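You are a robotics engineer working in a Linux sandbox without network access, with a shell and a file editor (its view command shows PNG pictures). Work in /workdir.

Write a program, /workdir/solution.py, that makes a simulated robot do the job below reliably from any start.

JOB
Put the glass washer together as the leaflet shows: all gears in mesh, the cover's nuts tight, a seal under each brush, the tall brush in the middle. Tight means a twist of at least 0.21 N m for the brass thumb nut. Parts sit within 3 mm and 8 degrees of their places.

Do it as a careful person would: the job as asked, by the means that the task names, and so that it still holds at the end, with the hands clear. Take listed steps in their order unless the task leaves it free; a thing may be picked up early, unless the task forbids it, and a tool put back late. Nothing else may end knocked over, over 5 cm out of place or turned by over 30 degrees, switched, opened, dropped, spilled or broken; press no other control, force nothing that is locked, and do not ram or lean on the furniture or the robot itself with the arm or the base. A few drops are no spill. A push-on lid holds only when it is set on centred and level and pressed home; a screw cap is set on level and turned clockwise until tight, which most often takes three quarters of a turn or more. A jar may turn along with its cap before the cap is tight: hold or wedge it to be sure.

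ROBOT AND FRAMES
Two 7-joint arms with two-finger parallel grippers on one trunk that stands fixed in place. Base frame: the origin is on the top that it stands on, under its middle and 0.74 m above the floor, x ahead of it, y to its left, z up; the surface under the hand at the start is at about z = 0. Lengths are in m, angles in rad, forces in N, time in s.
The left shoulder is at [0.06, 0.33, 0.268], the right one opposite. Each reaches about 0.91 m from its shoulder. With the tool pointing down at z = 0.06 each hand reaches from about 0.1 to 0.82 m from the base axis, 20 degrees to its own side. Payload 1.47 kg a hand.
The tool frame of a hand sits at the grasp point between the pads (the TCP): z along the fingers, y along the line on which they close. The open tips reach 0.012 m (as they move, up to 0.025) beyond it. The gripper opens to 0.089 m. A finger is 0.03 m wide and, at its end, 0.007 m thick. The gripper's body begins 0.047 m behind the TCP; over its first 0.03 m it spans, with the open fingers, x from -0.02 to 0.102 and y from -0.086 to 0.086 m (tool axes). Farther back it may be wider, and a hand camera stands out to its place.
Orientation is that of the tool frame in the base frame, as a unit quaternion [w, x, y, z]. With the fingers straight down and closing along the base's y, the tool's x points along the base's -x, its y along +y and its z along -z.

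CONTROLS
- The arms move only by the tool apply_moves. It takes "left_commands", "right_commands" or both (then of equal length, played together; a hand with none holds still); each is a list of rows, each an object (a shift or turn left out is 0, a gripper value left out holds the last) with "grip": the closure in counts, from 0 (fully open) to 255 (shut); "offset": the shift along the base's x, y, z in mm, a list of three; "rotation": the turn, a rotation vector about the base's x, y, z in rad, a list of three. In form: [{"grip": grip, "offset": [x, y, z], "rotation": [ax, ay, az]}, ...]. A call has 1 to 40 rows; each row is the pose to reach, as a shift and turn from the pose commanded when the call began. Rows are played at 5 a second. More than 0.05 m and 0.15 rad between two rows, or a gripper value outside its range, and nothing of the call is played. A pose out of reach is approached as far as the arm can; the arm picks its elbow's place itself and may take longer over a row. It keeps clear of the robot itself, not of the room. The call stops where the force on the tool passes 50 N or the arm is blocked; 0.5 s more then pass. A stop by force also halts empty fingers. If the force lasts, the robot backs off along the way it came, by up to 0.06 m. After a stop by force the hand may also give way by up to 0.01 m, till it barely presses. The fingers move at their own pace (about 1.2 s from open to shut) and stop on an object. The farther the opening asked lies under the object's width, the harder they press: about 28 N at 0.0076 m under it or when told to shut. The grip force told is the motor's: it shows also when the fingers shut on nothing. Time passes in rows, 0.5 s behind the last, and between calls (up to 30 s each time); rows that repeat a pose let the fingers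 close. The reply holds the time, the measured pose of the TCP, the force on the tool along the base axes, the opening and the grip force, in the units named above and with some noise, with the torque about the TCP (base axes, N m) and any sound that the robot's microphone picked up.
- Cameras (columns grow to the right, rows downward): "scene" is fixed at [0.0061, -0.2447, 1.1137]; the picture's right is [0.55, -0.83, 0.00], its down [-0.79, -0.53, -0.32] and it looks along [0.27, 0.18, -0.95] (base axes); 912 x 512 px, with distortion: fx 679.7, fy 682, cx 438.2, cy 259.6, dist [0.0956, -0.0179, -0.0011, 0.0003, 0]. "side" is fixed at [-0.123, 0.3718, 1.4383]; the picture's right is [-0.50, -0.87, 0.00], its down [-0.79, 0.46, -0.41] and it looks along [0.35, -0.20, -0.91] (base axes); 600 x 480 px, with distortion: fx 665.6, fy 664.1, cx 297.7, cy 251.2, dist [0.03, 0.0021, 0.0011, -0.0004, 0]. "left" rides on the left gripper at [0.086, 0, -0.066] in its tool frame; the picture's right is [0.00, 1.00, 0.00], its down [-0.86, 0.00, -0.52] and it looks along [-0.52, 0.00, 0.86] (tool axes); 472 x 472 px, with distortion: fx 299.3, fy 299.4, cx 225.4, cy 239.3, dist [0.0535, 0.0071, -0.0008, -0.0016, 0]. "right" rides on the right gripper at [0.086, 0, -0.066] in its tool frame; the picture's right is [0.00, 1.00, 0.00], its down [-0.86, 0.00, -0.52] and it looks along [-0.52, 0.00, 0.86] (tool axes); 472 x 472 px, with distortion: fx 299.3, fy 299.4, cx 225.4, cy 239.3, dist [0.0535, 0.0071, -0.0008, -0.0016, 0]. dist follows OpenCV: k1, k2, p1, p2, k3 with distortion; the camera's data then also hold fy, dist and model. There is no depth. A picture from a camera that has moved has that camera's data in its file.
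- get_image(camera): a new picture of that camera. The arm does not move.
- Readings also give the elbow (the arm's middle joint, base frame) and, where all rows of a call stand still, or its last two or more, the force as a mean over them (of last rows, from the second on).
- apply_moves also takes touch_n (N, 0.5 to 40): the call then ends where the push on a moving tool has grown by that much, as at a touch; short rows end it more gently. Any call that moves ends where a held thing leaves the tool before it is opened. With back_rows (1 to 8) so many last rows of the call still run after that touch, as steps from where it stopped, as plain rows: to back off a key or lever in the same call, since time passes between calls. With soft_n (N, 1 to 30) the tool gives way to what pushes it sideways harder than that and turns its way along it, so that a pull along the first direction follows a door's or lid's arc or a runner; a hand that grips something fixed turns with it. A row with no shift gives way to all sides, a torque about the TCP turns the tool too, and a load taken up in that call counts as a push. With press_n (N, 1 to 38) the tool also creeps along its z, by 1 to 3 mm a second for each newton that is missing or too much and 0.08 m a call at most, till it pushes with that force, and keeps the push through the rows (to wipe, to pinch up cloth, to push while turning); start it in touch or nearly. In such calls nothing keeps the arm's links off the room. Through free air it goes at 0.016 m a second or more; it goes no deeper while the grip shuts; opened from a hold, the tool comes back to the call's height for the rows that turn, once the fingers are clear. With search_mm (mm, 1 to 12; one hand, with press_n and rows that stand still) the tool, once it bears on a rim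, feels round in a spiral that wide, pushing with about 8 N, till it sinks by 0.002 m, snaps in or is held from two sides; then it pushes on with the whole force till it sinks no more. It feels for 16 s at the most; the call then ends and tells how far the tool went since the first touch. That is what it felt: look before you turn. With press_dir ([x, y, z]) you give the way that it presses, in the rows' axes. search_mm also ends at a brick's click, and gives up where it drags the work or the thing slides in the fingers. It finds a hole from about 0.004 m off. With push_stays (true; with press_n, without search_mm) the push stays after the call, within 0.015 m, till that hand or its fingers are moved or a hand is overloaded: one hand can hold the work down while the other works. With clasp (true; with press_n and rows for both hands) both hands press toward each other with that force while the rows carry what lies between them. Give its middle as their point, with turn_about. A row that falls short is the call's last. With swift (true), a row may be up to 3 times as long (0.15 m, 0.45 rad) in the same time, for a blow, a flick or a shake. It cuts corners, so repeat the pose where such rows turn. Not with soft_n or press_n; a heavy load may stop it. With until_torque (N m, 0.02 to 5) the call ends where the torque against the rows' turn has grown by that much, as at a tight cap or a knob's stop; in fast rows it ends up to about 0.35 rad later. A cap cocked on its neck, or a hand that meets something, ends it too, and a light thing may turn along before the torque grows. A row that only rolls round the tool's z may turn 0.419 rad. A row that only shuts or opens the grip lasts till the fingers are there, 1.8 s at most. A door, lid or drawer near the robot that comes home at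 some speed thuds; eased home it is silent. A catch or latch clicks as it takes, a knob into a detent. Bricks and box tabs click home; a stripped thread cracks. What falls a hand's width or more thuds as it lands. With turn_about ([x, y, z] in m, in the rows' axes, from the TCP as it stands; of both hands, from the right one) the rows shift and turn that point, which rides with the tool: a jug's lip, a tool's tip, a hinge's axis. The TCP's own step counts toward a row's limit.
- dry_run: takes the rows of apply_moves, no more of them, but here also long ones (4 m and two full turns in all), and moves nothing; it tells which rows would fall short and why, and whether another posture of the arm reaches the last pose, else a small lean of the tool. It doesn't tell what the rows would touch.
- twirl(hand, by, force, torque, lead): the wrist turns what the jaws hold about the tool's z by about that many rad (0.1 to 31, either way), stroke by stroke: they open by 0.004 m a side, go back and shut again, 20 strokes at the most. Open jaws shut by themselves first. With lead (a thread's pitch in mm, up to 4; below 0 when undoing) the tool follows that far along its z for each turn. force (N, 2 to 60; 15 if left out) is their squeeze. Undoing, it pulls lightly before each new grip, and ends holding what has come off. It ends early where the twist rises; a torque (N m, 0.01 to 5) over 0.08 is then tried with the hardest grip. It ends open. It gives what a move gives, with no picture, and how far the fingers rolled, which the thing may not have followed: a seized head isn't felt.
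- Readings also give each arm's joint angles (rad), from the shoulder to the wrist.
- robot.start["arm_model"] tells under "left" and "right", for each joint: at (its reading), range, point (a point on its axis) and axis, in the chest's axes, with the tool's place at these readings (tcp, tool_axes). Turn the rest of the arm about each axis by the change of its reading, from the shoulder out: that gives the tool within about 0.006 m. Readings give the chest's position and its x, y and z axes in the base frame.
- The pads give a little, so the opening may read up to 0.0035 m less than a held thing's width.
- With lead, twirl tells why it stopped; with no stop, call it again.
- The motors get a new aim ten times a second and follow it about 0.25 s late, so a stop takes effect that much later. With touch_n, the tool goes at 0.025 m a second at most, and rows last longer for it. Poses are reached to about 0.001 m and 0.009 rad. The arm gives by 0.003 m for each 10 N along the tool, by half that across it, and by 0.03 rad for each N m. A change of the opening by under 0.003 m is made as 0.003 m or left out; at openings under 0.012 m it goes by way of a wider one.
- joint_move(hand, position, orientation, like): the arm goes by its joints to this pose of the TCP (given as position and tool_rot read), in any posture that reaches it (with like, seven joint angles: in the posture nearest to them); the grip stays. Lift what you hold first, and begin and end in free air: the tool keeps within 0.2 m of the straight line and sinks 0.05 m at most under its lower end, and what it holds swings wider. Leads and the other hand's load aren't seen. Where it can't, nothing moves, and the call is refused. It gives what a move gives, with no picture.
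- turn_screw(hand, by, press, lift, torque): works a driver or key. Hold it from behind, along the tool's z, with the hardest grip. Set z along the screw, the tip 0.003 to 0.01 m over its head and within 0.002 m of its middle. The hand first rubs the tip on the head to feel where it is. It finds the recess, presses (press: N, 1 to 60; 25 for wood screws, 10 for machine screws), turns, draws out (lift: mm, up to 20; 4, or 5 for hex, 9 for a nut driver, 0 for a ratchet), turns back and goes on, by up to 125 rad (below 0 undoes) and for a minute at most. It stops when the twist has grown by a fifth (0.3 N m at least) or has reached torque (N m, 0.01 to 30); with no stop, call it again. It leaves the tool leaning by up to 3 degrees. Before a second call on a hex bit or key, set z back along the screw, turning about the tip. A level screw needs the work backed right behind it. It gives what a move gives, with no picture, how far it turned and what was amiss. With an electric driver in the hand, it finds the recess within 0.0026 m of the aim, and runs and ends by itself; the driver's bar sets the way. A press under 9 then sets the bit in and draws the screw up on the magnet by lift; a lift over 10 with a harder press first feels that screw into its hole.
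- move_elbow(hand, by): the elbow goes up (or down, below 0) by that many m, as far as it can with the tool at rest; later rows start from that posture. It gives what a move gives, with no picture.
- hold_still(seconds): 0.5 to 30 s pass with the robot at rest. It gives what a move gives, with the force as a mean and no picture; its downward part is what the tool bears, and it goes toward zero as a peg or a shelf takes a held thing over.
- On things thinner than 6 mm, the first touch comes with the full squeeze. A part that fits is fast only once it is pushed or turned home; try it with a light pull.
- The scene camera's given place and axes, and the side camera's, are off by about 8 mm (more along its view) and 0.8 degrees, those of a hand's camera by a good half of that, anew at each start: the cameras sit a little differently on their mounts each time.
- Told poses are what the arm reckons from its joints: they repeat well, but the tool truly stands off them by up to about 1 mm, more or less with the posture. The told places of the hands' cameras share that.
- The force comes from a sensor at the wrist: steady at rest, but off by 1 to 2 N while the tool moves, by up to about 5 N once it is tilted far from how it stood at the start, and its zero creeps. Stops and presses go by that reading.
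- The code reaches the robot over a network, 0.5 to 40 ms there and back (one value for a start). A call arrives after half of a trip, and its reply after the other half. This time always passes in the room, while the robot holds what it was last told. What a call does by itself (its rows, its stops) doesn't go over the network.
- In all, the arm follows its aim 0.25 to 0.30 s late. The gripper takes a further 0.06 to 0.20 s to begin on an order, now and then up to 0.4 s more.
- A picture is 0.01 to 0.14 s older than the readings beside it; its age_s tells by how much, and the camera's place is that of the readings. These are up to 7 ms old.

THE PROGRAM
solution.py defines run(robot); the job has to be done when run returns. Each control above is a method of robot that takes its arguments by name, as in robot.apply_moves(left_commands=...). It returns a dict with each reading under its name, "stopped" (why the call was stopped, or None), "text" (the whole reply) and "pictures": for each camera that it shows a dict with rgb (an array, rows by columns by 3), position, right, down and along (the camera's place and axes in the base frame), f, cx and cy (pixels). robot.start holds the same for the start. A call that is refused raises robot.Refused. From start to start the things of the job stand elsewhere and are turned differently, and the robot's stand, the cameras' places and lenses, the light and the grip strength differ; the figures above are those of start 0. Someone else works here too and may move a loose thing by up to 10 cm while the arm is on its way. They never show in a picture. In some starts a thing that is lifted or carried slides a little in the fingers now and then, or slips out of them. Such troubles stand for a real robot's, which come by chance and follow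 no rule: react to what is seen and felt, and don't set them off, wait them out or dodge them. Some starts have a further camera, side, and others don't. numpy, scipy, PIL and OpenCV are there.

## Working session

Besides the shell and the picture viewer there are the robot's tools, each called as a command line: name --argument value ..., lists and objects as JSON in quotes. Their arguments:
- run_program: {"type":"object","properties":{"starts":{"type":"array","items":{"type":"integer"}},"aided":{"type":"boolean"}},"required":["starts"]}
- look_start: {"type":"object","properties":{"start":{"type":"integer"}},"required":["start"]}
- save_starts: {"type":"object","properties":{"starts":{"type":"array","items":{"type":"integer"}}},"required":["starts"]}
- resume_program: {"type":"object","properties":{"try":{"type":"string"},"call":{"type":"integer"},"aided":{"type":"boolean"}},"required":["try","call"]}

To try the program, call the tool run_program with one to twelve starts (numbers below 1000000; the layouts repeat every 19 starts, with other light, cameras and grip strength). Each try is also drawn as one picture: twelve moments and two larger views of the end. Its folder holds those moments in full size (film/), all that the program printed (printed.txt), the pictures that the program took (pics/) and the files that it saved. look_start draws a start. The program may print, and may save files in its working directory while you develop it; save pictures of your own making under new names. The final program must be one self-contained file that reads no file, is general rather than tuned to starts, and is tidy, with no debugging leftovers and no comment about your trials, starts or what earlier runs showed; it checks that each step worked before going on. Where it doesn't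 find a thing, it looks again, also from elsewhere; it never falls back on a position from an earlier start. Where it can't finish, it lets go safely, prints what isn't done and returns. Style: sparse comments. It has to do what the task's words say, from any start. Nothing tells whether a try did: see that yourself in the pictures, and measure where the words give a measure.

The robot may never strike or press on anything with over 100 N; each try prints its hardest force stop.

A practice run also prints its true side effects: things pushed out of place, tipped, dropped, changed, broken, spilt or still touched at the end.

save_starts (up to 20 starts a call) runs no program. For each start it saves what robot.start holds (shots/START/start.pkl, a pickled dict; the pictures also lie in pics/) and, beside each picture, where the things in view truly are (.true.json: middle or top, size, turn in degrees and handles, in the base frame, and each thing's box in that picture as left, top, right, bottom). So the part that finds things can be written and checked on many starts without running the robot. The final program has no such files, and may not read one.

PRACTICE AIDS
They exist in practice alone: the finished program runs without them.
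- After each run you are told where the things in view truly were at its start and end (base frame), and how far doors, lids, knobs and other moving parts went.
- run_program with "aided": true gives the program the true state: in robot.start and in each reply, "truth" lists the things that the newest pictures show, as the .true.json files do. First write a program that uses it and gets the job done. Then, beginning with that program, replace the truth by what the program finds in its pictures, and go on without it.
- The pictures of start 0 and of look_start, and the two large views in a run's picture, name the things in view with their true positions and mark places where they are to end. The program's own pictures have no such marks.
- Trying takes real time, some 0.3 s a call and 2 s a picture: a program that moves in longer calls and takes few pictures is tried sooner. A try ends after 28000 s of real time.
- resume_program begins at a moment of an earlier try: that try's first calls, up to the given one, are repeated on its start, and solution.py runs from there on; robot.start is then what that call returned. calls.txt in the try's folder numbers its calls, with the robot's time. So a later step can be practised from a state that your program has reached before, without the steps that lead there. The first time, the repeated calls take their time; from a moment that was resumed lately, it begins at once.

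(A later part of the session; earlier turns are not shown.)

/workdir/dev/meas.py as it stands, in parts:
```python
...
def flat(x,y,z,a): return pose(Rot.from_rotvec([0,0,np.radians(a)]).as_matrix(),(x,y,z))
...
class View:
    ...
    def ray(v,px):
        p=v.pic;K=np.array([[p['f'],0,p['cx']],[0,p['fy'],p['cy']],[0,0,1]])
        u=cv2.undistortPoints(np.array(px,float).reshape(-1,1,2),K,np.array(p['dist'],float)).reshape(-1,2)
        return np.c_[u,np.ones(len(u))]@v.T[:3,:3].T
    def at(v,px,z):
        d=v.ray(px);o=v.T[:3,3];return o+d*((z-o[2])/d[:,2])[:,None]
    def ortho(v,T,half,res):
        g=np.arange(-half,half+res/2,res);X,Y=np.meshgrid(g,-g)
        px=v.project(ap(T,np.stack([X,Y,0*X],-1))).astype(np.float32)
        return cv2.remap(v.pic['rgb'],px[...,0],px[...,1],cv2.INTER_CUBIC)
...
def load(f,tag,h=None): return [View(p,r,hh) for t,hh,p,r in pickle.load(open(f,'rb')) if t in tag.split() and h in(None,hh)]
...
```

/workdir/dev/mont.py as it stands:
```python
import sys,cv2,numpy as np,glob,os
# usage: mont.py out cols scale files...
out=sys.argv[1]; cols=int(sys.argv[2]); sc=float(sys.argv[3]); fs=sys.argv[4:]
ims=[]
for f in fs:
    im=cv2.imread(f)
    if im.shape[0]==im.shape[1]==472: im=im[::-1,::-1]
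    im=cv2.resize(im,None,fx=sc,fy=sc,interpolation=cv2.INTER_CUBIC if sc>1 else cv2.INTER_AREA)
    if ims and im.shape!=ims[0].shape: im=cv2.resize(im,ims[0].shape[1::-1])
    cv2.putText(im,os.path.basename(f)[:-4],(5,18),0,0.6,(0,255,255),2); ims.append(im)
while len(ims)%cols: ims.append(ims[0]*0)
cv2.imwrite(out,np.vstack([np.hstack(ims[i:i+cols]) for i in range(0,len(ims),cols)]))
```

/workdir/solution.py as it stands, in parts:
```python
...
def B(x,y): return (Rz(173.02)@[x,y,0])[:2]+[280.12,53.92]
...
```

View /tmp/a.png

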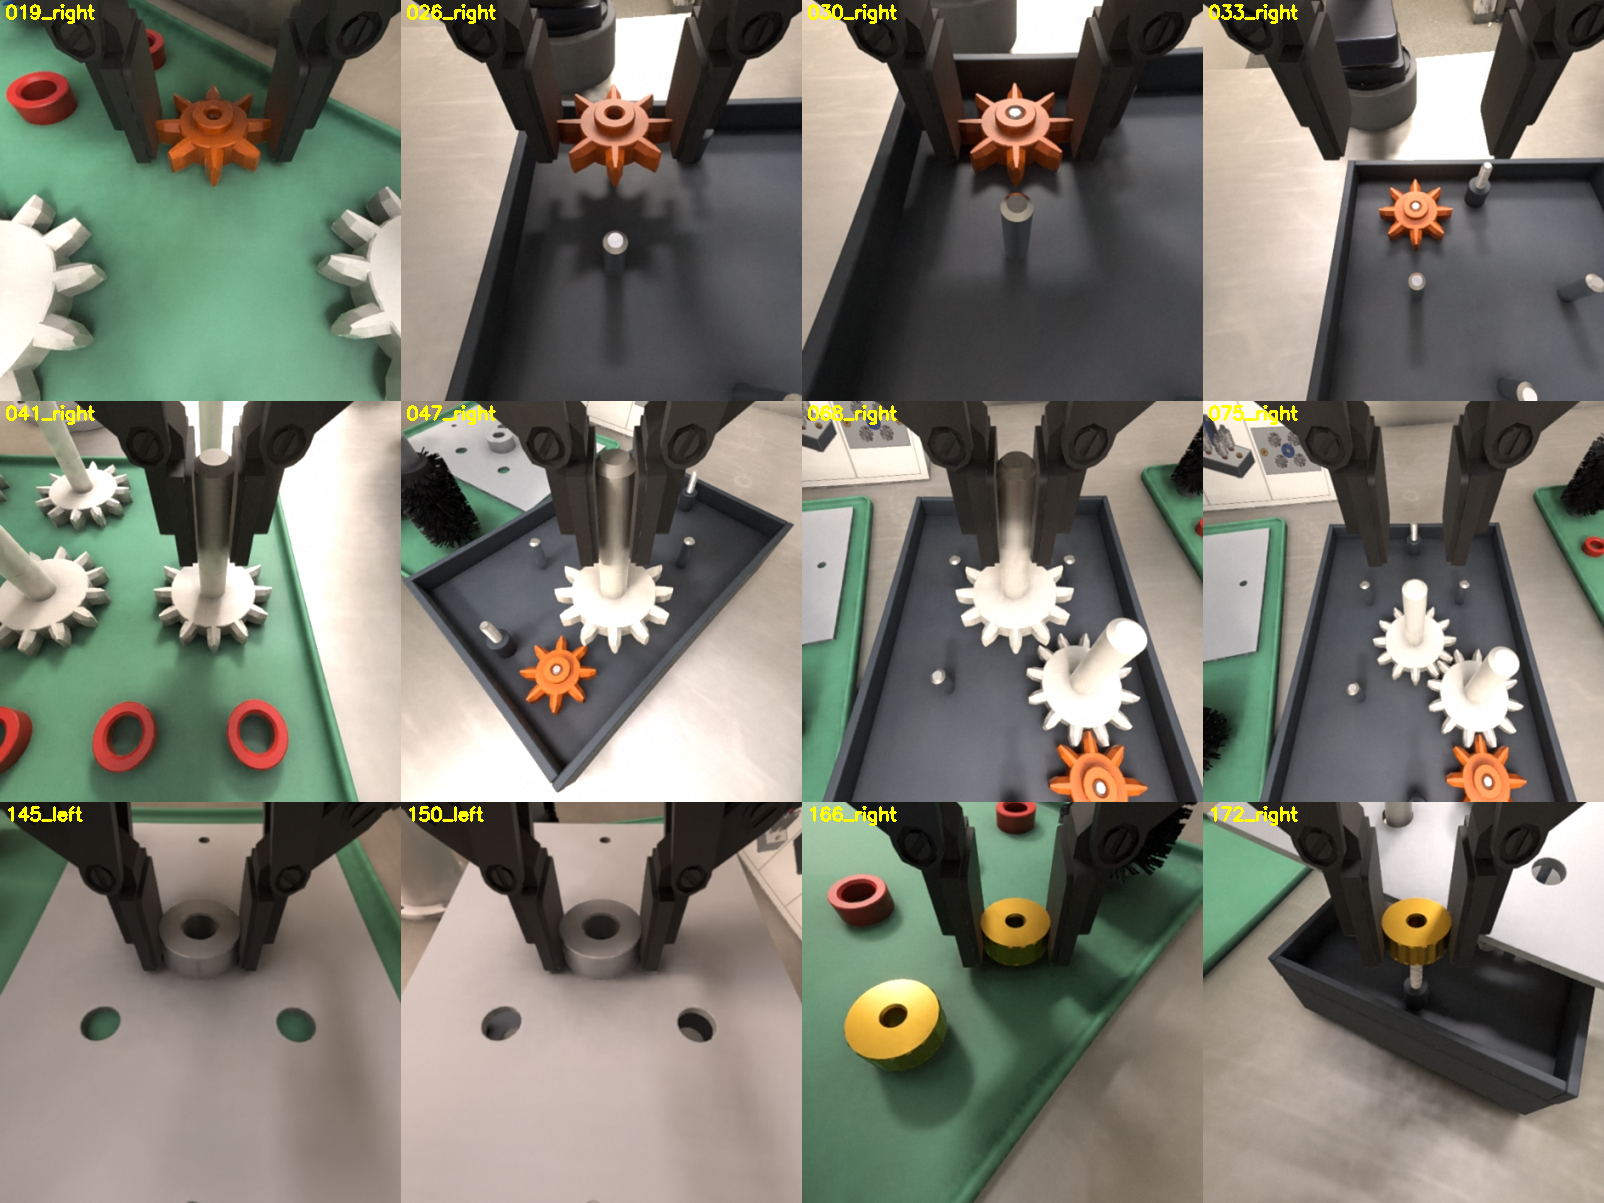

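View /tmp/b.png

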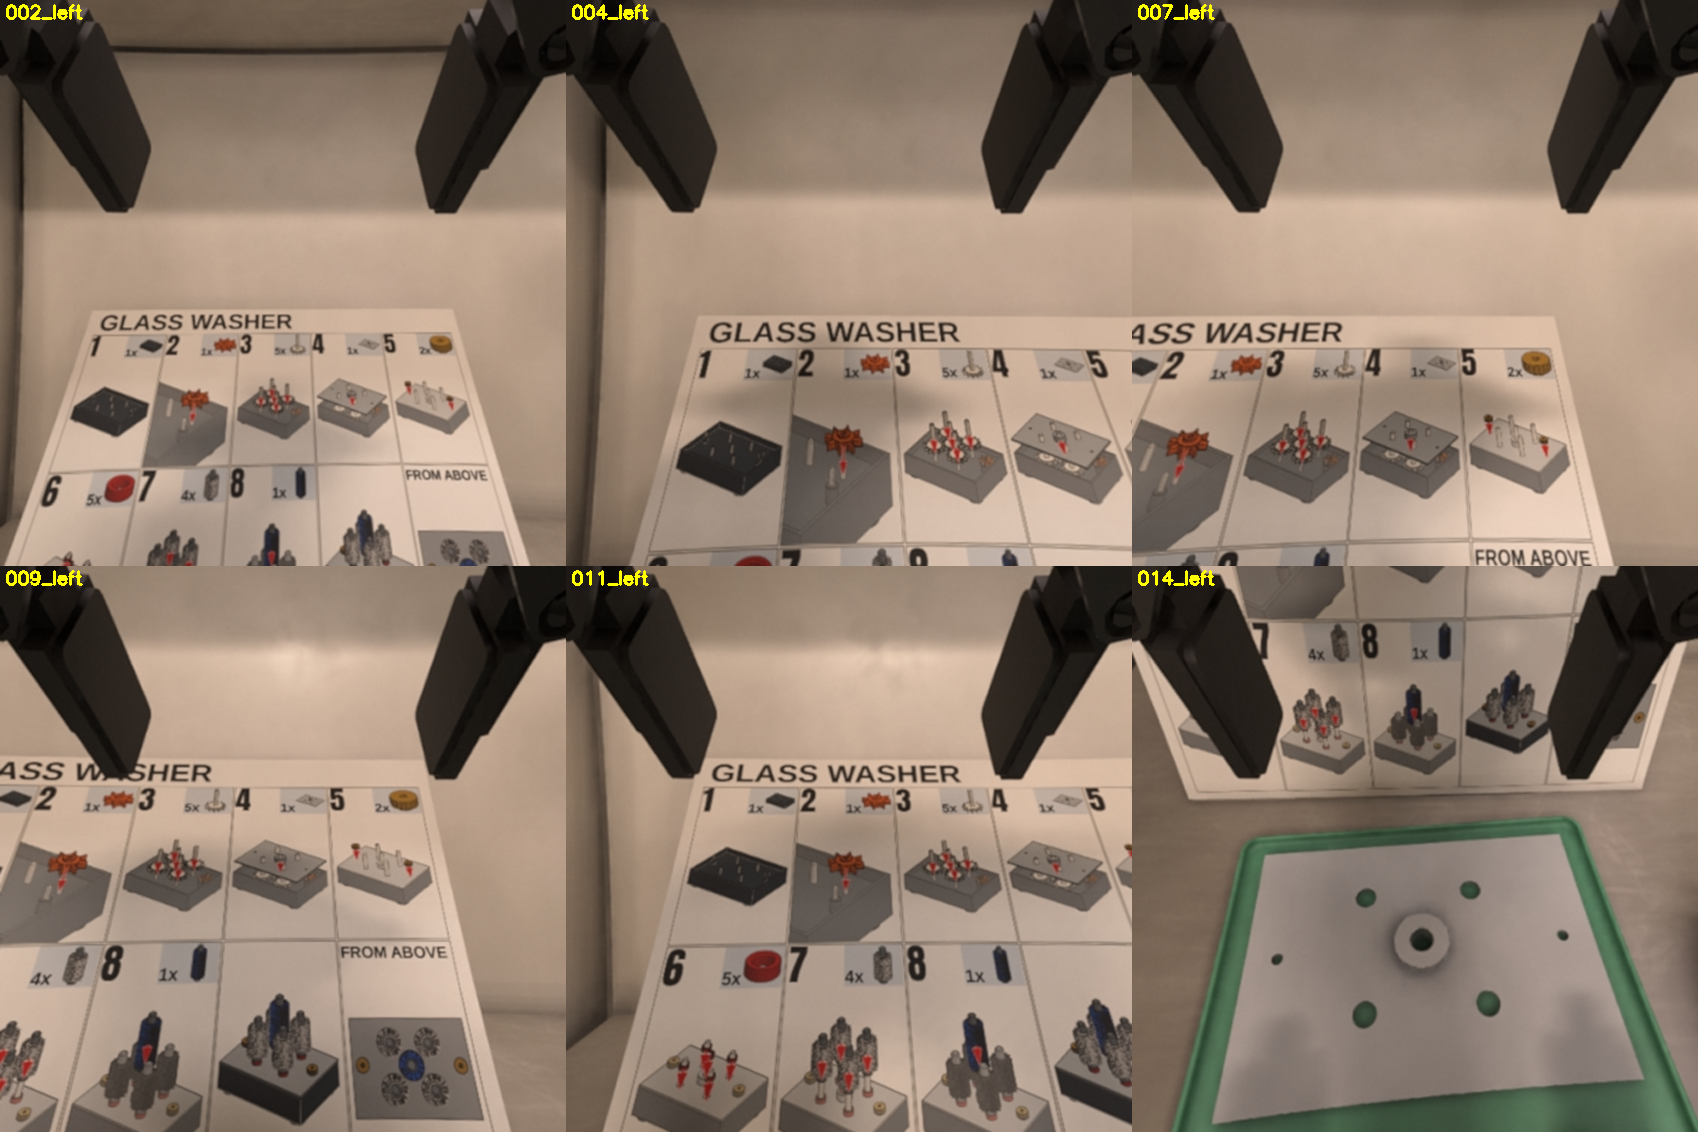

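```bash
cd /workdir && cat > /tmp/s.py <<'E'
import sys;sys.path.insert(0,'dev')
from meas import *
s=pickle.load(open('shots/0/start.pkl','rb'))
A=View(s['pictures']['scene']);B=View(s['pictures']['side'])
def plane(v,p,q):
    d=v.ray([p,q]);n=np.cross(*d);n/=np.linalg.norm(n);return n,n@v.T[:3,3]
for a,b in [(((505,0),(912,195)),((0,277),(480,32)))]:
    n1,d1=plane(A,*a);n2,d2=plane(B,*b)
    for y in(-400,0,400): print(np.linalg.solve([n1,n2,[0,1,0]],[d1,d2,y]))
print('left wall',B.at([(42,340),(85,478)],0),'right wall',B.at([(560,110),(598,160)],0))
print('front edge',B.at([(400,460),(598,340)],0))
for k in range(19):
    s=pickle.load(open(f'shots/{k}/start.pkl','rb'));print(k,list(s['pictures']),s['left_position'],s['right_position'],s['right_joint angles'],s['left_joint angles'])
E
python3 /tmp/s.py; cut -c1-200 runs/005_start0/printed.txt | head -40; python3 dev/mont.py /tmp/a.png 4 0.5 $(for k in $(seq 0 18); do echo shots/$k/pics/000_scene.png; done)
```

```text
[ 360.97 -400.    653.28]
[368.06   0.   623.16]
[375.15 400.   593.04]
left wall [[527.03 652.68   0.  ]
 [207.93 681.83   0.  ]] right wall [[ 440.01 -738.3     0.  ]
 [ 273.33 -723.63    0.  ]]
front edge [[ -84.66  105.66    0.  ]
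 [ -88.35 -416.97    0.  ]]
0 ['scene', 'right', 'left', 'side'] [0.3749, 0.1133, 0.3271] [0.4637, -0.3052, 0.2652] [1.257, -0.511, -1.005, 2.164, -0.443, 1.297, -2.7] [0.559, -0.328, 0.037, 2.087, 0.012, 1.381, -2.55]
1 ['scene', 'right', 'left', 'side'] [0.3821, 0.0894, 0.2959] [0.3762, -0.2691, 0.315] [1.255, -0.812, -0.721, 2.255, -0.501, 1.557, -2.426] [0.841, -0.264, -0.176, 2.115, -0.049, 1.286, -2.456]
2 ['scene', 'right', 'left', 'side'] [0.4923, 0.106, 0.2423] [0.394, -0.2431, 0.2745] [1.304, -0.719, -0.805, 2.311, -0.503, 1.4, -2.409] [0.201, 0.051, 0.283, 1.943, -0.016, 1.15, -2.651]
3 ['scene', 'right', 'left'] [0.2644, 0.1816, 0.3459] [0.4315, -0.1669, 0.275] [1.443, -0.408, -0.887, 2.145, -0.326, 1.279, -2.445] [0.955, -0.792, -0.202, 2.337, -0.14, 1.585, -2.328]
4 ['scene', 'right', 'left', 'side'] [0.3914, -0.0085, 0.2936] [0.4235, -0.3757, 0.2637] [-0.988, -0.517, 0.723, 2.292, 0.349, 1.271, 2.7] [0.696, -0.017, 0.099, 1.871, 0.002, 1.288, -2.347]
5 ['scene', 'right', 'left'] [0.3201, -0.0153, 0.3273] [0.437, -0.4685, 0.2834] [-1.133, -0.342, 0.681, 2.143, 0.223, 1.276, 2.594] [0.812, -0.162, 0.105, 1.93, 0.017, 1.372, -2.232]
6 ['scene', 'right', 'left', 'side'] [0.3059, 0.2451, 0.3453] [0.4483, -0.1141, 0.2658] [0.634, -0.108, -0.12, 2.049, -0.014, 1.199, -2.623] [1.424, -1.016, -0.581, 2.286, -0.496, 1.765, -2.152]
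7 ['scene', 'right', 'left', 'side'] [0.3111, 0.0762, 0.3352] [0.5501, -0.3304, 0.2164] [1.824, -0.632, -1.567, 1.944, -0.667, 1.272, -2.656] [0.693, -0.414, 0.079, 2.135, 0.031, 1.421, -2.382]
8 ['scene', 'right', 'left', 'side'] [0.3059, 0.0957, 0.3643] [0.3445, -0.1867, 0.3334] [1.052, -0.614, -0.422, 2.232, -0.239, 1.482, -2.419] [0.735, -0.459, 0.019, 2.089, 0.009, 1.513, -2.389]
9 ['scene', 'right', 'left'] [0.2827, 0.1512, 0.3479] [0.3147, -0.0591, 0.3298] [0.679, -0.367, 0.113, 2.112, 0.04, 1.395, -2.367] [0.85, -0.66, -0.115, 2.267, -0.072, 1.529, -2.381]
10 ['scene', 'right', 'left', 'side'] [0.3773, 0.1045, 0.242] [0.4197, -0.196, 0.278] [1.147, -0.421, -0.674, 2.21, -0.269, 1.278, -2.545] [0.782, -0.279, -0.15, 2.286, -0.045, 1.133, -2.484]
11 ['scene', 'right', 'left', 'side'] [0.4518, 0.1013, 0.2747] [0.4697, -0.3647, 0.2655] [1.26, -0.606, -1.1, 2.133, -0.546, 1.349, -2.763] [0.478, -0.079, 0.049, 1.995, 0.003, 1.225, -2.615]
12 ['scene', 'right', 'left', 'side'] [0.3299, 0.2105, 0.3367] [0.4292, -0.1732, 0.3001] [1.435, -0.44, -0.859, 2.093, -0.337, 1.36, -2.442] [0.949, -0.684, -0.363, 2.276, -0.227, 1.518, -2.466]
13 ['scene', 'right', 'left', 'side'] [0.3906, 0.2479, 0.3074] [0.3819, -0.0878, 0.242] [0.766, -0.234, -0.112, 2.244, -0.03, 1.129, -2.471] [1.309, -0.735, -0.766, 2.231, -0.483, 1.499, -2.414]
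14 ['scene', 'right', 'left'] [0.3894, 0.2496, 0.2781] [0.3115, -0.0749, 0.3143] [0.707, -0.412, 0.07, 2.194, 0.028, 1.358, -2.377] [1.386, -0.815, -0.838, 2.307, -0.578, 1.471, -2.342]
15 ['scene', 'right', 'left', 'side'] [0.3856, 0.0682, 0.2808] [0.3864, -0.2538, 0.315] [1.286, -0.75, -0.742, 2.225, -0.48, 1.525, -2.424] [0.693, -0.201, -0.014, 2.103, -0.003, 1.239, -2.461]
16 ['scene', 'right', 'left', 'side'] [0.32, 0.0193, 0.3201] [0.2874, -0.2658, 0.3581] [1.019, -0.932, -0.396, 2.307, -0.318, 1.717, -2.416] [0.759, -0.251, 0.101, 2.039, 0.024, 1.354, -2.29]
17 ['scene', 'right', 'left', 'side'] [0.4608, 0.0452, 0.2423] [0.37, -0.2785, 0.3084] [1.244, -0.857, -0.721, 2.29, -0.527, 1.567, -2.417] [0.457, 0.065, 0.166, 1.923, -0.012, 1.154, -2.515]
18 ['scene', 'right', 'left', 'side'] [0.3568, 0.1619, 0.3296] [0.3015, -0.1075, 0.3518] [0.787, -0.503, -0.031, 2.157, -0.016, 1.487, -2.381] [0.956, -0.503, -0.339, 2.192, -0.162, 1.429, -2.461]
l 8.3 to [400.1 129.4 330.1] yaw 90.1 gap 88.9 0.0 F [-0.4  0.2  0.5] [0.09 0.   0.09]  
l 15.7 to [379.8 330.4 299.7] yaw 90.1 gap 88.9 0.0 F [0. 0. 0.] [ 0.   -0.01  0.  ]  
r 24.3 down pinion [ 319.  -382.8   31.4] yaw 313.3 gap 60.1 0.0 F [ 0.   0.1 -0.3] [-0.02 -0.01  0.  ]  
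r 26.1 grip [ 319.1 -382.9   31.4] yaw 313.3 gap 46.1 27.6 F [-0.2 -0.2  0. ] [ 0.03 -0.01  0.  ]  {'left_mean force': [0.07, -0.02, 0.02], 'right_mean force': [-0.01, -0.24, 0.08]}
r 28.1 lift [ 319.3 -383.1   61. ] yaw 313.3 gap 46.1 27.6 F [ 0.2  0.3 -0.5] [-0.05  0.03 -0.01]  {'left_mean force': [0.1, -0.02, -0.02], 'right_mean force': [0.02, 0.05, -0.27]}
r 35.7 above [187.2  24.1 100.4] yaw 173.1 gap 46.1 27.2 F [ 0.1 -0.1  0.1] [0.02 0.01 0.  ]  {'left_mean force': [0.1, -0.04, 0.01], 'right_mean force': [0.21, 0.0, -0.6]}
r 39.1 insert want 76.7 [186.4  24.3  76.2] yaw 173.1 gap 46.1 27.6 F [ 0.3 -0.1  0.5] [-0.01  0.05  0.  ] stopped in row 9 (right hand): the force on the tool changed by as much as was asked; the com
r 40.7 rel [187.9  24.   75.8] yaw 172.8 gap 55.1 0.1 F [ 2.5 -0.6 -1.3] [ 0.02 -0.06 -0.1 ]  {'left_mean force': [0.1, -0.03, 0.0], 'right_mean force': [2.29, -0.94, -0.78]}
r 48.5 down gear [ 324.3 -196.9   79.5] yaw 178.1 gap 28.1 0.0 F [-0.2 -0.1 -0.1] [ 0.01 -0.03  0.  ]  
r 50.3 grip [ 324.3 -196.9   79.4] yaw 178.1 gap 14.0 27.6 F [0.  0.1 0. ] [-0.02  0.01  0.01]  {'left_mean force': [0.13, -0.04, 0.02], 'right_mean force': [-0.1, -0.07, -0.03]}
r 52.3 lift [ 324.2 -197.   110.1] yaw 178.1 gap 14.0 28.1 F [ 0.1 -0.1 -0.5] [0.   0.01 0.  ]  {'left_mean force': [0.13, -0.06, 0.02], 'right_mean force': [0.04, -0.16, -0.49]}
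r 61.6 above [234.1  17.6 163.4] yaw 397.9 gap 14.0 27.8 F [ 0.1 -0.2 -0.6] [0.02 0.01 0.  ]  {'left_mean force': [0.1, -0.06, 0.05], 'right_mean force': [0.28, -0.04, -0.74]}
r 65.7 insert want 125.7 [234.6  18.3 124.3] yaw 398.4 gap 14.0 27.6 F [-1.9 -2.4  4.6] [-0.11 -0.02 -0.01]  
r 67.8 rel [234.6  18.2 124.2] yaw 398.4 gap 23.8 0.1 F [ 0.1 -0.2 -0.1] [0.03 0.01 0.  ]  {'left_mean force': [0.11, -0.09, 0.07], 'right_mean force': [0.08, -0.27, 0.13]}
r 79.6 down gear [ 321.5 -289.7   80.1] yaw 177.8 gap 27.7 0.0 F [ 0.  -0.5  0. ] [0.07 0.   0.  ]  
r 81.3 grip [ 321.5 -289.7   80. ] yaw 177.8 gap 14.0 27.5 F [-0.2 -0.3  0. ] [ 0.05 -0.03  0.  ]  {'left_mean force': [0.06, -0.09, 0.07], 'right_mean force': [-0.02, -0.22, 0.0]}
r 83.3 lift [ 321.8 -290.2  110.2] yaw 177.9 gap 14.0 28.1 F [ 0.2  0.1 -0.4] [-0.02  0.03  0.  ]  {'left_mean force': [0.05, -0.09, 0.06], 'right_mean force': [-0.02, -0.16, -0.34]}
r 91.4 above [280.8  52.9 163.5] yaw 353.0 gap 14.0 28.0 F [ 0.  -0.1 -0.7] [0.01 0.   0.  ]  {'left_mean force': [0.02, -0.09, 0.05], 'right_mean force': [-0.13, -0.06, -0.77]}
r 95.6 insert want 125.7 [280.2  54.1 124.8] yaw 353.0 gap 14.0 27.5 F [-0.3 -0.3  0.5] [ 0.02 -0.02  0.  ] stopped in row 13 (right hand): the force on the tool changed by as much as was asked; the c
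r 97.0 rel [280.2  54.1 124.7] yaw 353.0 gap 23.8 0.0 F [0.2 0.  0.1] [-0.01  0.04  0.  ]  {'left_mean force': [0.01, -0.09, 0.02], 'right_mean force': [-0.02, -0.23, 0.0]}
r 107.7 down gear [ 234.4 -193.9   80.1] yaw 178.1 gap 27.7 0.1 F [-0.3 -0.1  0.2] [ 0.01 -0.04  0.  ]  
r 109.4 grip [ 234.4 -193.9   80. ] yaw 177.9 gap 14.0 27.5 F [ 0.  -0.1 -0.1] [ 0.01 -0.01  0.01]  {'left_mean force': [-0.01, -0.14, 0.02], 'right_mean force': [-0.1, -0.17, 0.17]}
r 111.4 lift [ 234.9 -194.6  109.9] yaw 178.1 gap 14.0 28.0 F [-0.1 -0.1 -0.4] [ 0.01 -0.02  0.  ]  {'left_mean force': [0.0, -0.14, 0.02], 'right_mean force': [-0.06, -0.3, -0.38]}
r 118.5 above [316.2   8.1 163.2] yaw 308.2 gap 14.0 27.4 F [ 0.  -0.4 -0.7] [0.05 0.   0.  ]  {'left_mean force': [-0.03, -0.17, 0.04], 'right_mean force': [-0.05, -0.17, -0.69]}
r 122.8 insert want 125.7 [316.1   8.4 124.7] yaw 307.7 gap 14.0 28.0 F [-0.2 -0.5  0.9] [0.03 0.05 0.01] stopped in row 13 (right hand): the force on the tool changed by as much as was asked; the com
r 124.2 rel [316.1   8.4 124.6] yaw 307.7 gap 23.8 0.0 F [ 0.1 -0.3  0.4] [0.02 0.02 0.  ]  {'left_mean force': [0.01, -0.21, 0.02], 'right_mean force': [-0.09, -0.19, 0.24]}
r 133.8 down gear [ 231.9 -287.2   79.6] yaw 178.1 gap 27.7 0.1 F [-0.1  0.   0.1] [-0.02 -0.02  0.  ]  
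r 135.6 grip [ 231.9 -287.2   79.5] yaw 178.1 gap 14.0 28.5 F [-0.1 -0.2  0. ] [-0.01 -0.03  0.  ]  {'left_mean force': [-0.04, -0.34, 0.15], 'right_mean force': [-0.05, -0.3, 0.01]}
r 137.6 lift [ 231.7 -287.5  110.1] yaw 178.1 gap 14.0 27.9 F [-0.2 -0.3 -0.7] [ 0.03 -0.03 -0.01]  {'left_mean force': [-0.02, -0.35, 0.17], 'right_mean force': [-0.13, -0.25, -0.5]}
r 140.7  [ 234.4 -284.8  201.2] yaw 180.2 gap 14.0 27.8 F [-0.1 -0.3 -0.5] [0.03 0.   0.  ] stopped in row 2 (right hand): the arm was blocked (forearm on something outside); the commanded pose is now
r 146.8 above [325.3  89.7 162.9] yaw 398.1 gap 0.0 22.4 F [-0.7 -0.1 -0.2] [ 0.01 -0.07  0.  ] stopped in row 29 (right hand): the held thing left the tool; the commanded pose is now the measured one
r 151.0 insert want 125.7 [325.5  89.1 122.4] yaw 397.9 gap 0.0 22.7 F [-0.1 -0.3 -0.3] [0.02 0.   0.  ]  {'hardest press of base, trunk or arm so far': '50 N', 'stops so far': 1}
r 152.6 rel [325.5  89.1 122.4] yaw 397.9 gap 24.1 0.0 F [-0.2 -0.2 -0.1] [ 0.02 -0.03  0.  ]  {'left_mean force': [-0.11, -0.2, 0.39], 'right_mean force': [-0.14, -0.23, -0.02], 'hardest press of bas
r 160.3  [ 258.9 -233.7  201.1] yaw 246.4 gap 28.1 0.1 F [ 0.1 -0.5 -1.1] [ 0.05  0.01 -0.01] stopped in row 21 (right hand): the arm was blocked (forearm on something outside); the commanded pose is 
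r 162.1  [ 256.9 -228.9  202.7] yaw 246.9 gap 28.1 0.1 F [0.7 0.6 0.5] [-0.06  0.1   0.02] stopped in row 2 (right hand): the arm was blocked (forearm on something outside); the commanded pose is now 
r 164.6 down gear [ 254.1 -239.4  193.5] yaw 241.6 gap 28.1 0.1 F [ 0.1 -1.5 -0.4] [0.14 0.05 0.  ] stopped in row 3 (right hand): the arm was blocked (forearm on something outside); the commanded pos
r 166.3 grip [ 254.9 -237.7  195.2] yaw 241.8 gap 0.0 22.5 F [ 0.   0.  -0.3] [0.   0.   0.01]  {'left_mean force': [-0.28, -0.5, 0.34], 'right_mean force': [-0.14, -0.19, -0.09], 'hardest press of ba
r 169.8 lift [ 254.2 -237.5  109.5] yaw 241.8 gap 0.0 22.1 F [ 0.  -0.1  0. ] [ 0.   -0.01  0.  ]  {'left_mean force': [-0.28, -0.48, 0.35], 'right_mean force': [-0.04, -0.01, -0.04], 'hardest press o
r 175.2 above [245.1  98.6 162.8] yaw 307.8 gap 0.0 23.1 F [-0.1  0.   0.1] [-0.01 -0.01  0.  ]  {'left_mean force': [-0.31, -0.58, 0.46], 'right_mean force': [-0.1, 0.07, -0.4], 'hardest press of bas
r 179.4 insert want 125.7 [244.2  99.2 123. ] yaw 307.9 gap 0.0 22.8 F [-0.2 -0.3 -0.2] [ 0.02 -0.02  0.01]  {'hardest press of base, trunk or arm so far': '126 N', 'stops so far': 4}
```

View /tmp/a.png

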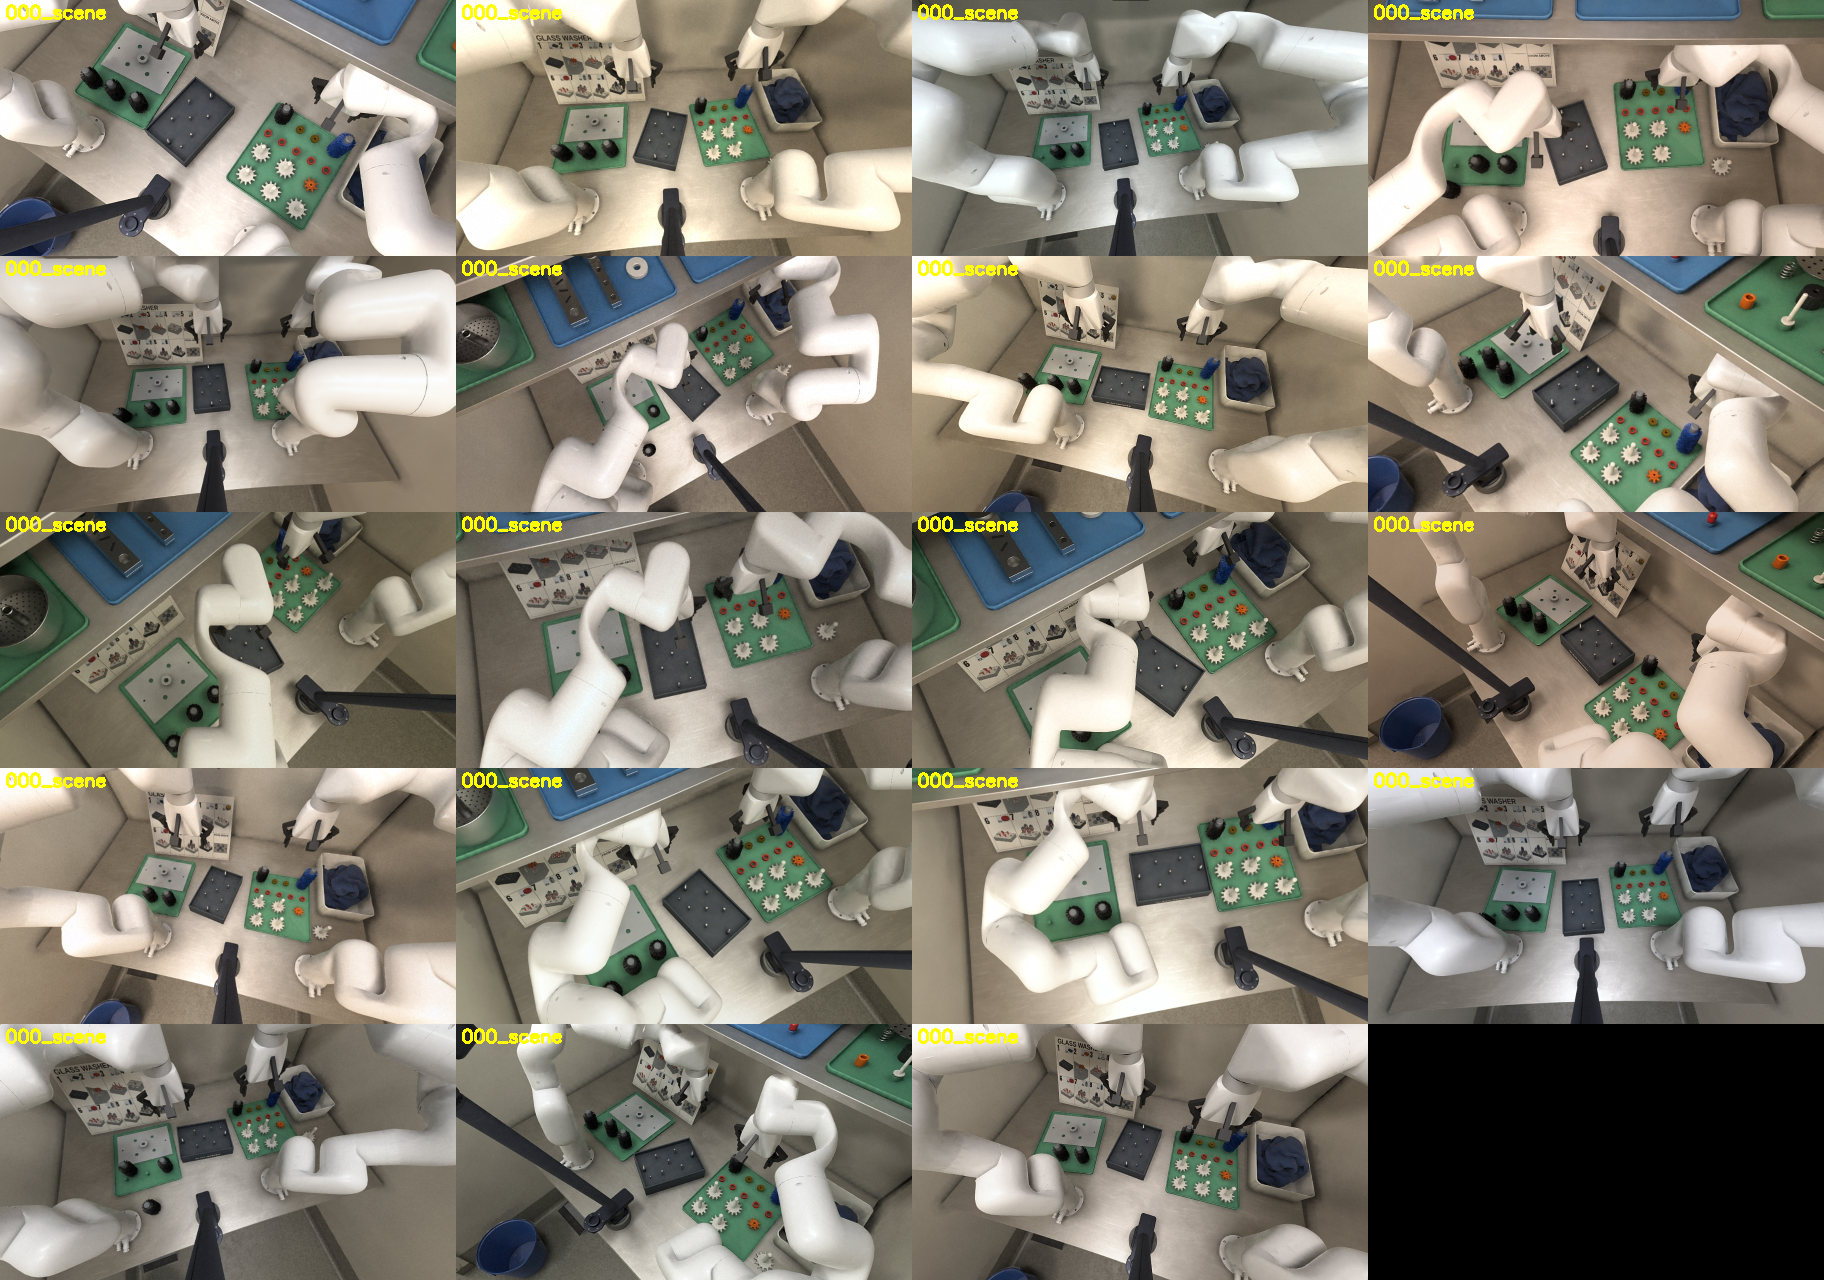

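```bash
cd /workdir && cat > /tmp/s.py <<'E'
import sys;sys.path.insert(0,'dev')
from meas import *
sift=cv2.SIFT_create(contrastThreshold=0.01)
for k in range(19):
    s=pickle.load(open(f'shots/{k}/start.pkl','rb'))
    if 'side' not in s['pictures']: continue
    A=View(s['pictures']['scene']);B=View(s['pictures']['side'])
    best=[]
    for z in range(500,1000,10):
        T=flat(500,0,z,0);a=A.ortho(T,400,3).astype(float);b=B.ortho(T,400,3).astype(float)
        m=(a.sum(2)>0)&(b.sum(2)>0)
        ca=(a[...,2]-a[...,0])/(a.sum(2)+20);cb=(b[...,2]-b[...,0])/(b.sum(2)+20)
        if m.sum()>1000 and (ca[m]>.1).sum()>300: best.append((np.corrcoef(ca[m],cb[m])[0,1],z))
    print(k,A.T[:3,3],B.T[:3,3],max(best) if best else None)
    if k in(0,8,10):
        z=max(best)[1];T=flat(500,0,z-10,0);im=np.hstack([A.ortho(T,400,2),B.ortho(T,400,2)])[:,:,::-1].copy();im[:,::50][::5]=(0,0,255);cv2.imwrite(f'/tmp/o{k}.png',im)
cv2.imwrite('/tmp/a.png',np.vstack([cv2.imread(f'/tmp/o{k}.png') for k in(0,8,10)]))
E
python3 /tmp/s.py
```

```text
0 [   6.1 -244.7 1113.7] [-123.   371.8 1438.3] (np.float64(0.41084282515270604), 500)
1 [-87.8  -5.2 782.9] [ 124.6  -82.4 1180. ] None
2 [-88.3  -8.8 782.8] [ -27.3  -95.7 1170.1] (np.float64(-0.07281242072888419), 500)
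4 [-90.4  -6.  780.6] [  85.2   29.1 1151.9] None
6 [-91.   16.4 781.6] [ 105.8  142.1 1170. ] None
7 [ -30.7 -477.3 1020.4] [-127.4  -98.3 1507.6] (np.float64(0.3516109052838785), 570)
8 [ 101.9  343.1 1114.4] [  32.1 -247.8 1114.8] (np.float64(0.47636781758150265), 500)
10 [  34.1  319.1 1116.1] [ -93.4 -179.4 1448.2] (np.float64(0.019114175254176365), 790)
11 [ -90.4 -514.5  996.7] [ -56.    74.1 1148.8] (np.float64(0.6166704709990393), 640)
12 [-92.3  14.6 779.9] [  80.6   26.1 1129.3] (np.float64(-0.0036246992276704336), 500)
13 [ -45.5  399.  1131.2] [-110.4 -207.1 1457.5] (np.float64(0.5954180149169161), 690)
15 [-92.8  -1.  778.3] [ -13.5  -43.4 1192.4] (np.float64(-0.0048526921745346225), 500)
16 [-94.5 -19.3 779.2] [ 155.1   28.6 1208.2] (np.float64(0.02796304658390924), 500)
17 [-158.2 -453.4 1030.9] [-177.3   56.6 1495.4] (np.float64(0.6303954612368947), 660)
18 [-91.6  21.  782.2] [ 158.8  276.6 1137.8] None
```

View /tmp/a.png

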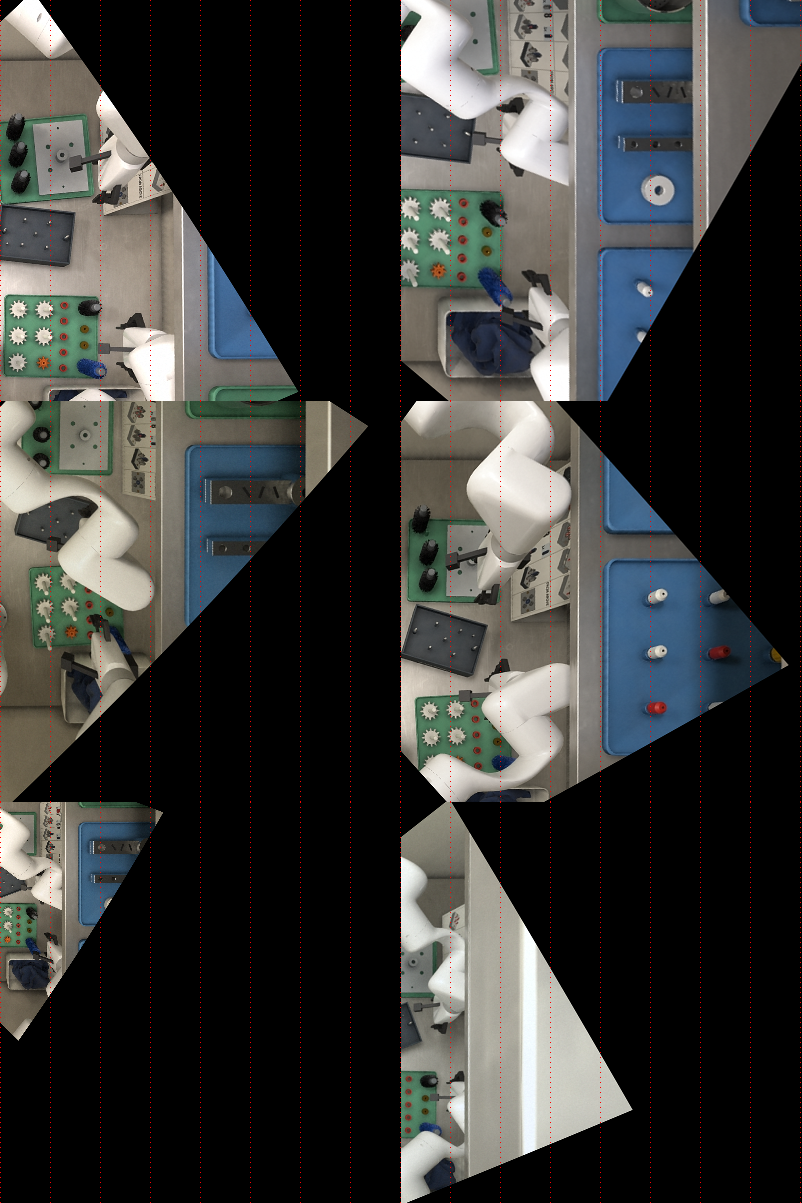

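```bash
cd /workdir
cat > solution.py <<'E'
import numpy as np, cv2, pickle
from scipy.spatial.transform import Rotation as Rot
np.set_printoptions(precision=2,suppress=True,linewidth=170)
def pose(R=np.eye(3),p=(0,0,0)):
    T=np.eye(4);T[:3,:3]=R;T[:3,3]=p;return T
def turn(v): return cv2.Rodrigues(np.array(v,float))[0]
def tool(p,h,tip=0): return pose(turn([0,0,np.radians(h)])@np.diag([1.,-1,-1])@turn([0,np.radians(tip),0]),p)
def wrap(a): return (a+180)%360-180
LOG=[]
class Arm:
    def __init__(s,robot,name):
        s.r=robot; s.n=name; m=s.m=robot.start['arm_model'][name]; c=np.array(robot.start['chest position'])
        s.pts=1000*(np.array(m['point'])+c); s.home=pose(np.array(m['tool_axes']).T,1000*(np.array(m['tcp'])+c)); s.sign=np.sign(m['axis'][0][2]); s.upd(robot.start)
    def az(s,p): return np.degrees(np.arctan2(p[1]-s.pts[0,1],p[0]-s.pts[0,0]))
    def fk(s,q):
        T=np.eye(4);A=[];P=[]
        for a,p,d in zip(np.array(s.m['axis']),s.pts,q-np.array(s.m['at'])):
            A.append(T[:3,:3]@a);P.append(T[:3,:3]@p+T[:3,3]);R=turn(a*d);T=T@pose(R,p-R@p)
        return T@s.home,np.array(A),np.array(P)
    def ik(s,G):
        az=s.az(G[:3,3]-250*G[:3,2]);h=np.degrees(np.arctan2(G[0,1],-G[1,1]))
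        q=np.array([s.sign*np.radians(az),-.2,0,2.2,0,1.2,-s.sign*np.radians(wrap(h-az))])
        for _ in range(30):
            T,A,P=s.fk(q);e=np.r_[(G-T)[:3,3]/300,Rot.from_matrix(G[:3,:3]@T[:3,:3].T).as_rotvec()]
            if np.linalg.norm(e)<1e-3: return q
            J=np.c_[np.cross(A,T[:3,3]-P)/300,A].T;J[:,2]=0;d=np.linalg.lstsq(J,e,rcond=1e-3)[0];q=q+d/max(1,abs(d).max()/.3)
    def upd(s,r):
        n=s.n;s.last=r; s.p=1000*np.array(r[n+'_position']); q=r[n+'_tool_rot']; s.R=Rot.from_quat(q[1:]+q[:1]).as_matrix(); s.gap=1000*r[n+'_finger_gap']; s.F=np.array(r[n+'_contact_force']); s.M=np.array(r[n+'_ft_torque']); s.q=np.array(r[n+'_joint angles'])
    def say(s,tag,r):
        ex={k:v for k,v in r.items() if k not in s.r.start and 'allow' not in k and 'mean' not in k}
        print(s.n[0],r['time'],tag,s.p,'gap %.1f'%(s.gap),r[s.n+'_grip_force'],'F',s.F,s.M,'q3',s.q[2],(r['stopped'] or '')[30:90],ex or '')
    def jm(s,G):
        q=s.ik(G);w=Rot.from_matrix(G[:3,:3]).as_quat();t=s.last['time']
        try: r=s.r.joint_move(hand=s.n,position=(G[:3,3]/1000).tolist(),orientation=np.roll(w,1).tolist(),like=q.tolist())
        except s.r.Refused as e:
            print('REFUSED',G[:3,3],q,e);return s.go(G[:3,3],G[:3,:3])
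        s.upd(r)
        print(' jm %.1fs'%(r['time']-t),s.p-G[:3,3],1000*Rot.from_matrix(s.R@G[:3,:3].T).as_rotvec(),'dq %.2f'%abs(s.q-q).max(),r['stopped'] or '')
        if r['stopped']: raise Exception(r['stopped'])
    def rows(s,poses,gap=None,tag='',**kw):
        rows=[dict(offset=(p-s.p).tolist(),rotation=Rot.from_matrix(R@s.R.T).as_rotvec().tolist()) for p,R in poses]
        if gap is not None:
            for x in rows: x['grip']=float(np.clip((88.9-gap)/88.9*255,0,255))
        r=s.r.apply_moves(**{s.n+'_commands':rows},**kw); s.upd(r)
        if tag or r['stopped'] or 'reach' in r['text']: s.say(tag+' '+str(s.p-poses[-1][0])+str(1000*Rot.from_matrix(s.R@poses[-1][1].T).as_rotvec()),r)
        if 'blocked' in (r['stopped'] or ''): raise Exception(r['stopped'])
        return r
    def go(s,p,R=None,step=40,hold=1,**kw):
        R=s.R if R is None else R
        w=Rot.from_matrix(R@s.R.T).as_rotvec();p=np.array(p,float);n=int(max(np.linalg.norm(p-s.p)/step,np.linalg.norm(w)/.14))+1
        return s.rows([(s.p+(p-s.p)*min(k,n)/n,turn(w*min(k,n)/n)@s.R) for k in range(1,n+1+hold)],**kw)
    def z(s,z,**kw): return s.go([s.p[0],s.p[1],z],**kw)
    def grip(s,gap,tag=''): return s.rows([(s.p,s.R)]*2,gap=gap,tag=tag)
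    def look(s,tag):
        r=s.r.get_image(camera=s.n);LOG.append((tag,s.n,r['pictures'][s.n],{k:v for k,v in s.last.items() if k not in('pictures','text')}))
def pick(A,xy,h,z,w,H,tag,sq=0,tip=0,look=True):
    G=tool([*xy,H],h,tip);R=G[:3,:3];A.z(max(H,A.p[2]));A.jm(G);A.go([*xy,z+50],R,gap=w+14)
    if look:A.look('pre'+tag)
    A.go([*xy,z],R,step=10,touch_n=6);A.grip(sq,tag='grip '+tag);A.go([*xy,z+50],R,step=10,tag='lift');A.z(H)
def put(A,xy,h,z0,z1,w,H,tag,rel=True,F=7,tip=0,look=True):
    G=tool([*xy,H],h,tip);R=G[:3,:3];A.jm(G);A.go([*xy,z0+15],R,hold=2)
    if look:A.look('above'+tag)
    A.go([*xy,z0+3],R,tag='ready');A.go([*xy,z1-3-F*.3],R,step=3,touch_n=F,tag='insert want %.1f'%z1)
    if rel:
        A.grip(w+8,tag='rel');A.z(A.p[2]+70)
        if look:A.look('after'+tag)
def B(x,y): return (turn([0,0,np.radians(173.02)])@[x,y,0])[:2]+[280.12,53.92]
def run(robot):
  try:
    L=Arm(robot,'left'); R=Arm(robot,'right'); a=40.85
    L.jm(tool([330,330,300],0,25));L.look('survey');R.jm(tool([380,-300,300],0,25));R.look('survey')
    pick(R,(318.7,-382.7),-92+45+180,5+3+23,46,200,'pinion',look=False);put(R,B(89,40.8),-7,66.5+26,50.7+26,43,200,'pinion',look=False)
    for g,p,y in [((324.2,-197),(a,a),45),((321.7,-289.8),(0,0),0),((234.2,-194.4),(-a,a),-45),((231.6,-287.3),(-a,-a),45),((229,-380.2),(a,-a),135)]:
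        pick(R,g,-2,5+50+25,14,230,'gear',look=p[1]<0);put(R,B(*p),-7+y,80.5+75,50+75,14,230,'gear',look=p[1]<0)
    R.z(250);R.jm(tool([330,-330,250],0))
    pick(L,(386.3,338.0),-85.1,5+6.5+24,38,200,'cover');put(L,B(0,0),173.02+90,135.5+30.5,68+30.5,38,200,'cover')
    L.z(250);L.look('cover');L.jm(tool([330,330,250],0))
    for g,s in(((462.2,-265.6),-1),((461,-314),1)):
        pick(R,g,-50 if s<0 else 40,5+4+24.6,28,200,'nut');put(R,B(s*102.85,0),83,88+28.6,73+28.6,28,200,'nut',rel=False,F=4)
        for k in range(4):
            r=robot.twirl(hand='right',by=31,force=15,torque=0.28,lead=1.0);R.upd(r);R.say('twirl',r);R.look('twirl');print(r['stopped'],R.q)
            if k==0: print(r['text'])
            if r['stopped']:break
        R.z(200);R.look('afternut')
    P=[(a,a),(0,0),(-a,a),(-a,-a),(a,-a)]
    for k,p in enumerate(P):
        pick(R,(394.4-1.5*k,-181.9-55*k),178-[30,20,20,-20,-20][k] if 0 else 0+[-40,-20,0,25,45][k],5+2+25,25,200,'seal',sq=[0,0,20,17,0][k],look=k<2);put(R,B(*p),-7+[45,0,-45,45,135][k],135.5+27,73+27+(16 if k==1 else 0),25,200,'seal',F=[10,20,30,35,35][k],look=k in(0,1,4))
    pick(R,(464.1,-193.7),0,5+92+25,22,280,'brush');put(R,B(a,a),45-7,135.5+117,83+117,22,280,'brush',F=30)
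    R.z(280);R.jm(tool([330,-330,250],0))
    for g,p in(((235,233),(-a,a)),((227,324),(-a,-a)),((219,416),(a,-a))):
        pick(L,g,0,5+92+25,22,280,'brush',look=False)
        if p==(-a,a): L.jm(tool([*B(-a-50,-a),280],0))
        put(L,B(*p),-7,135.5+117,83+117,22,280,'brush',F=30)
    L.z(280);L.jm(tool([330,330,250],0))
  finally: pickle.dump(LOG,open('log.pkl','wb'))
E
```

```text
(no output)
```

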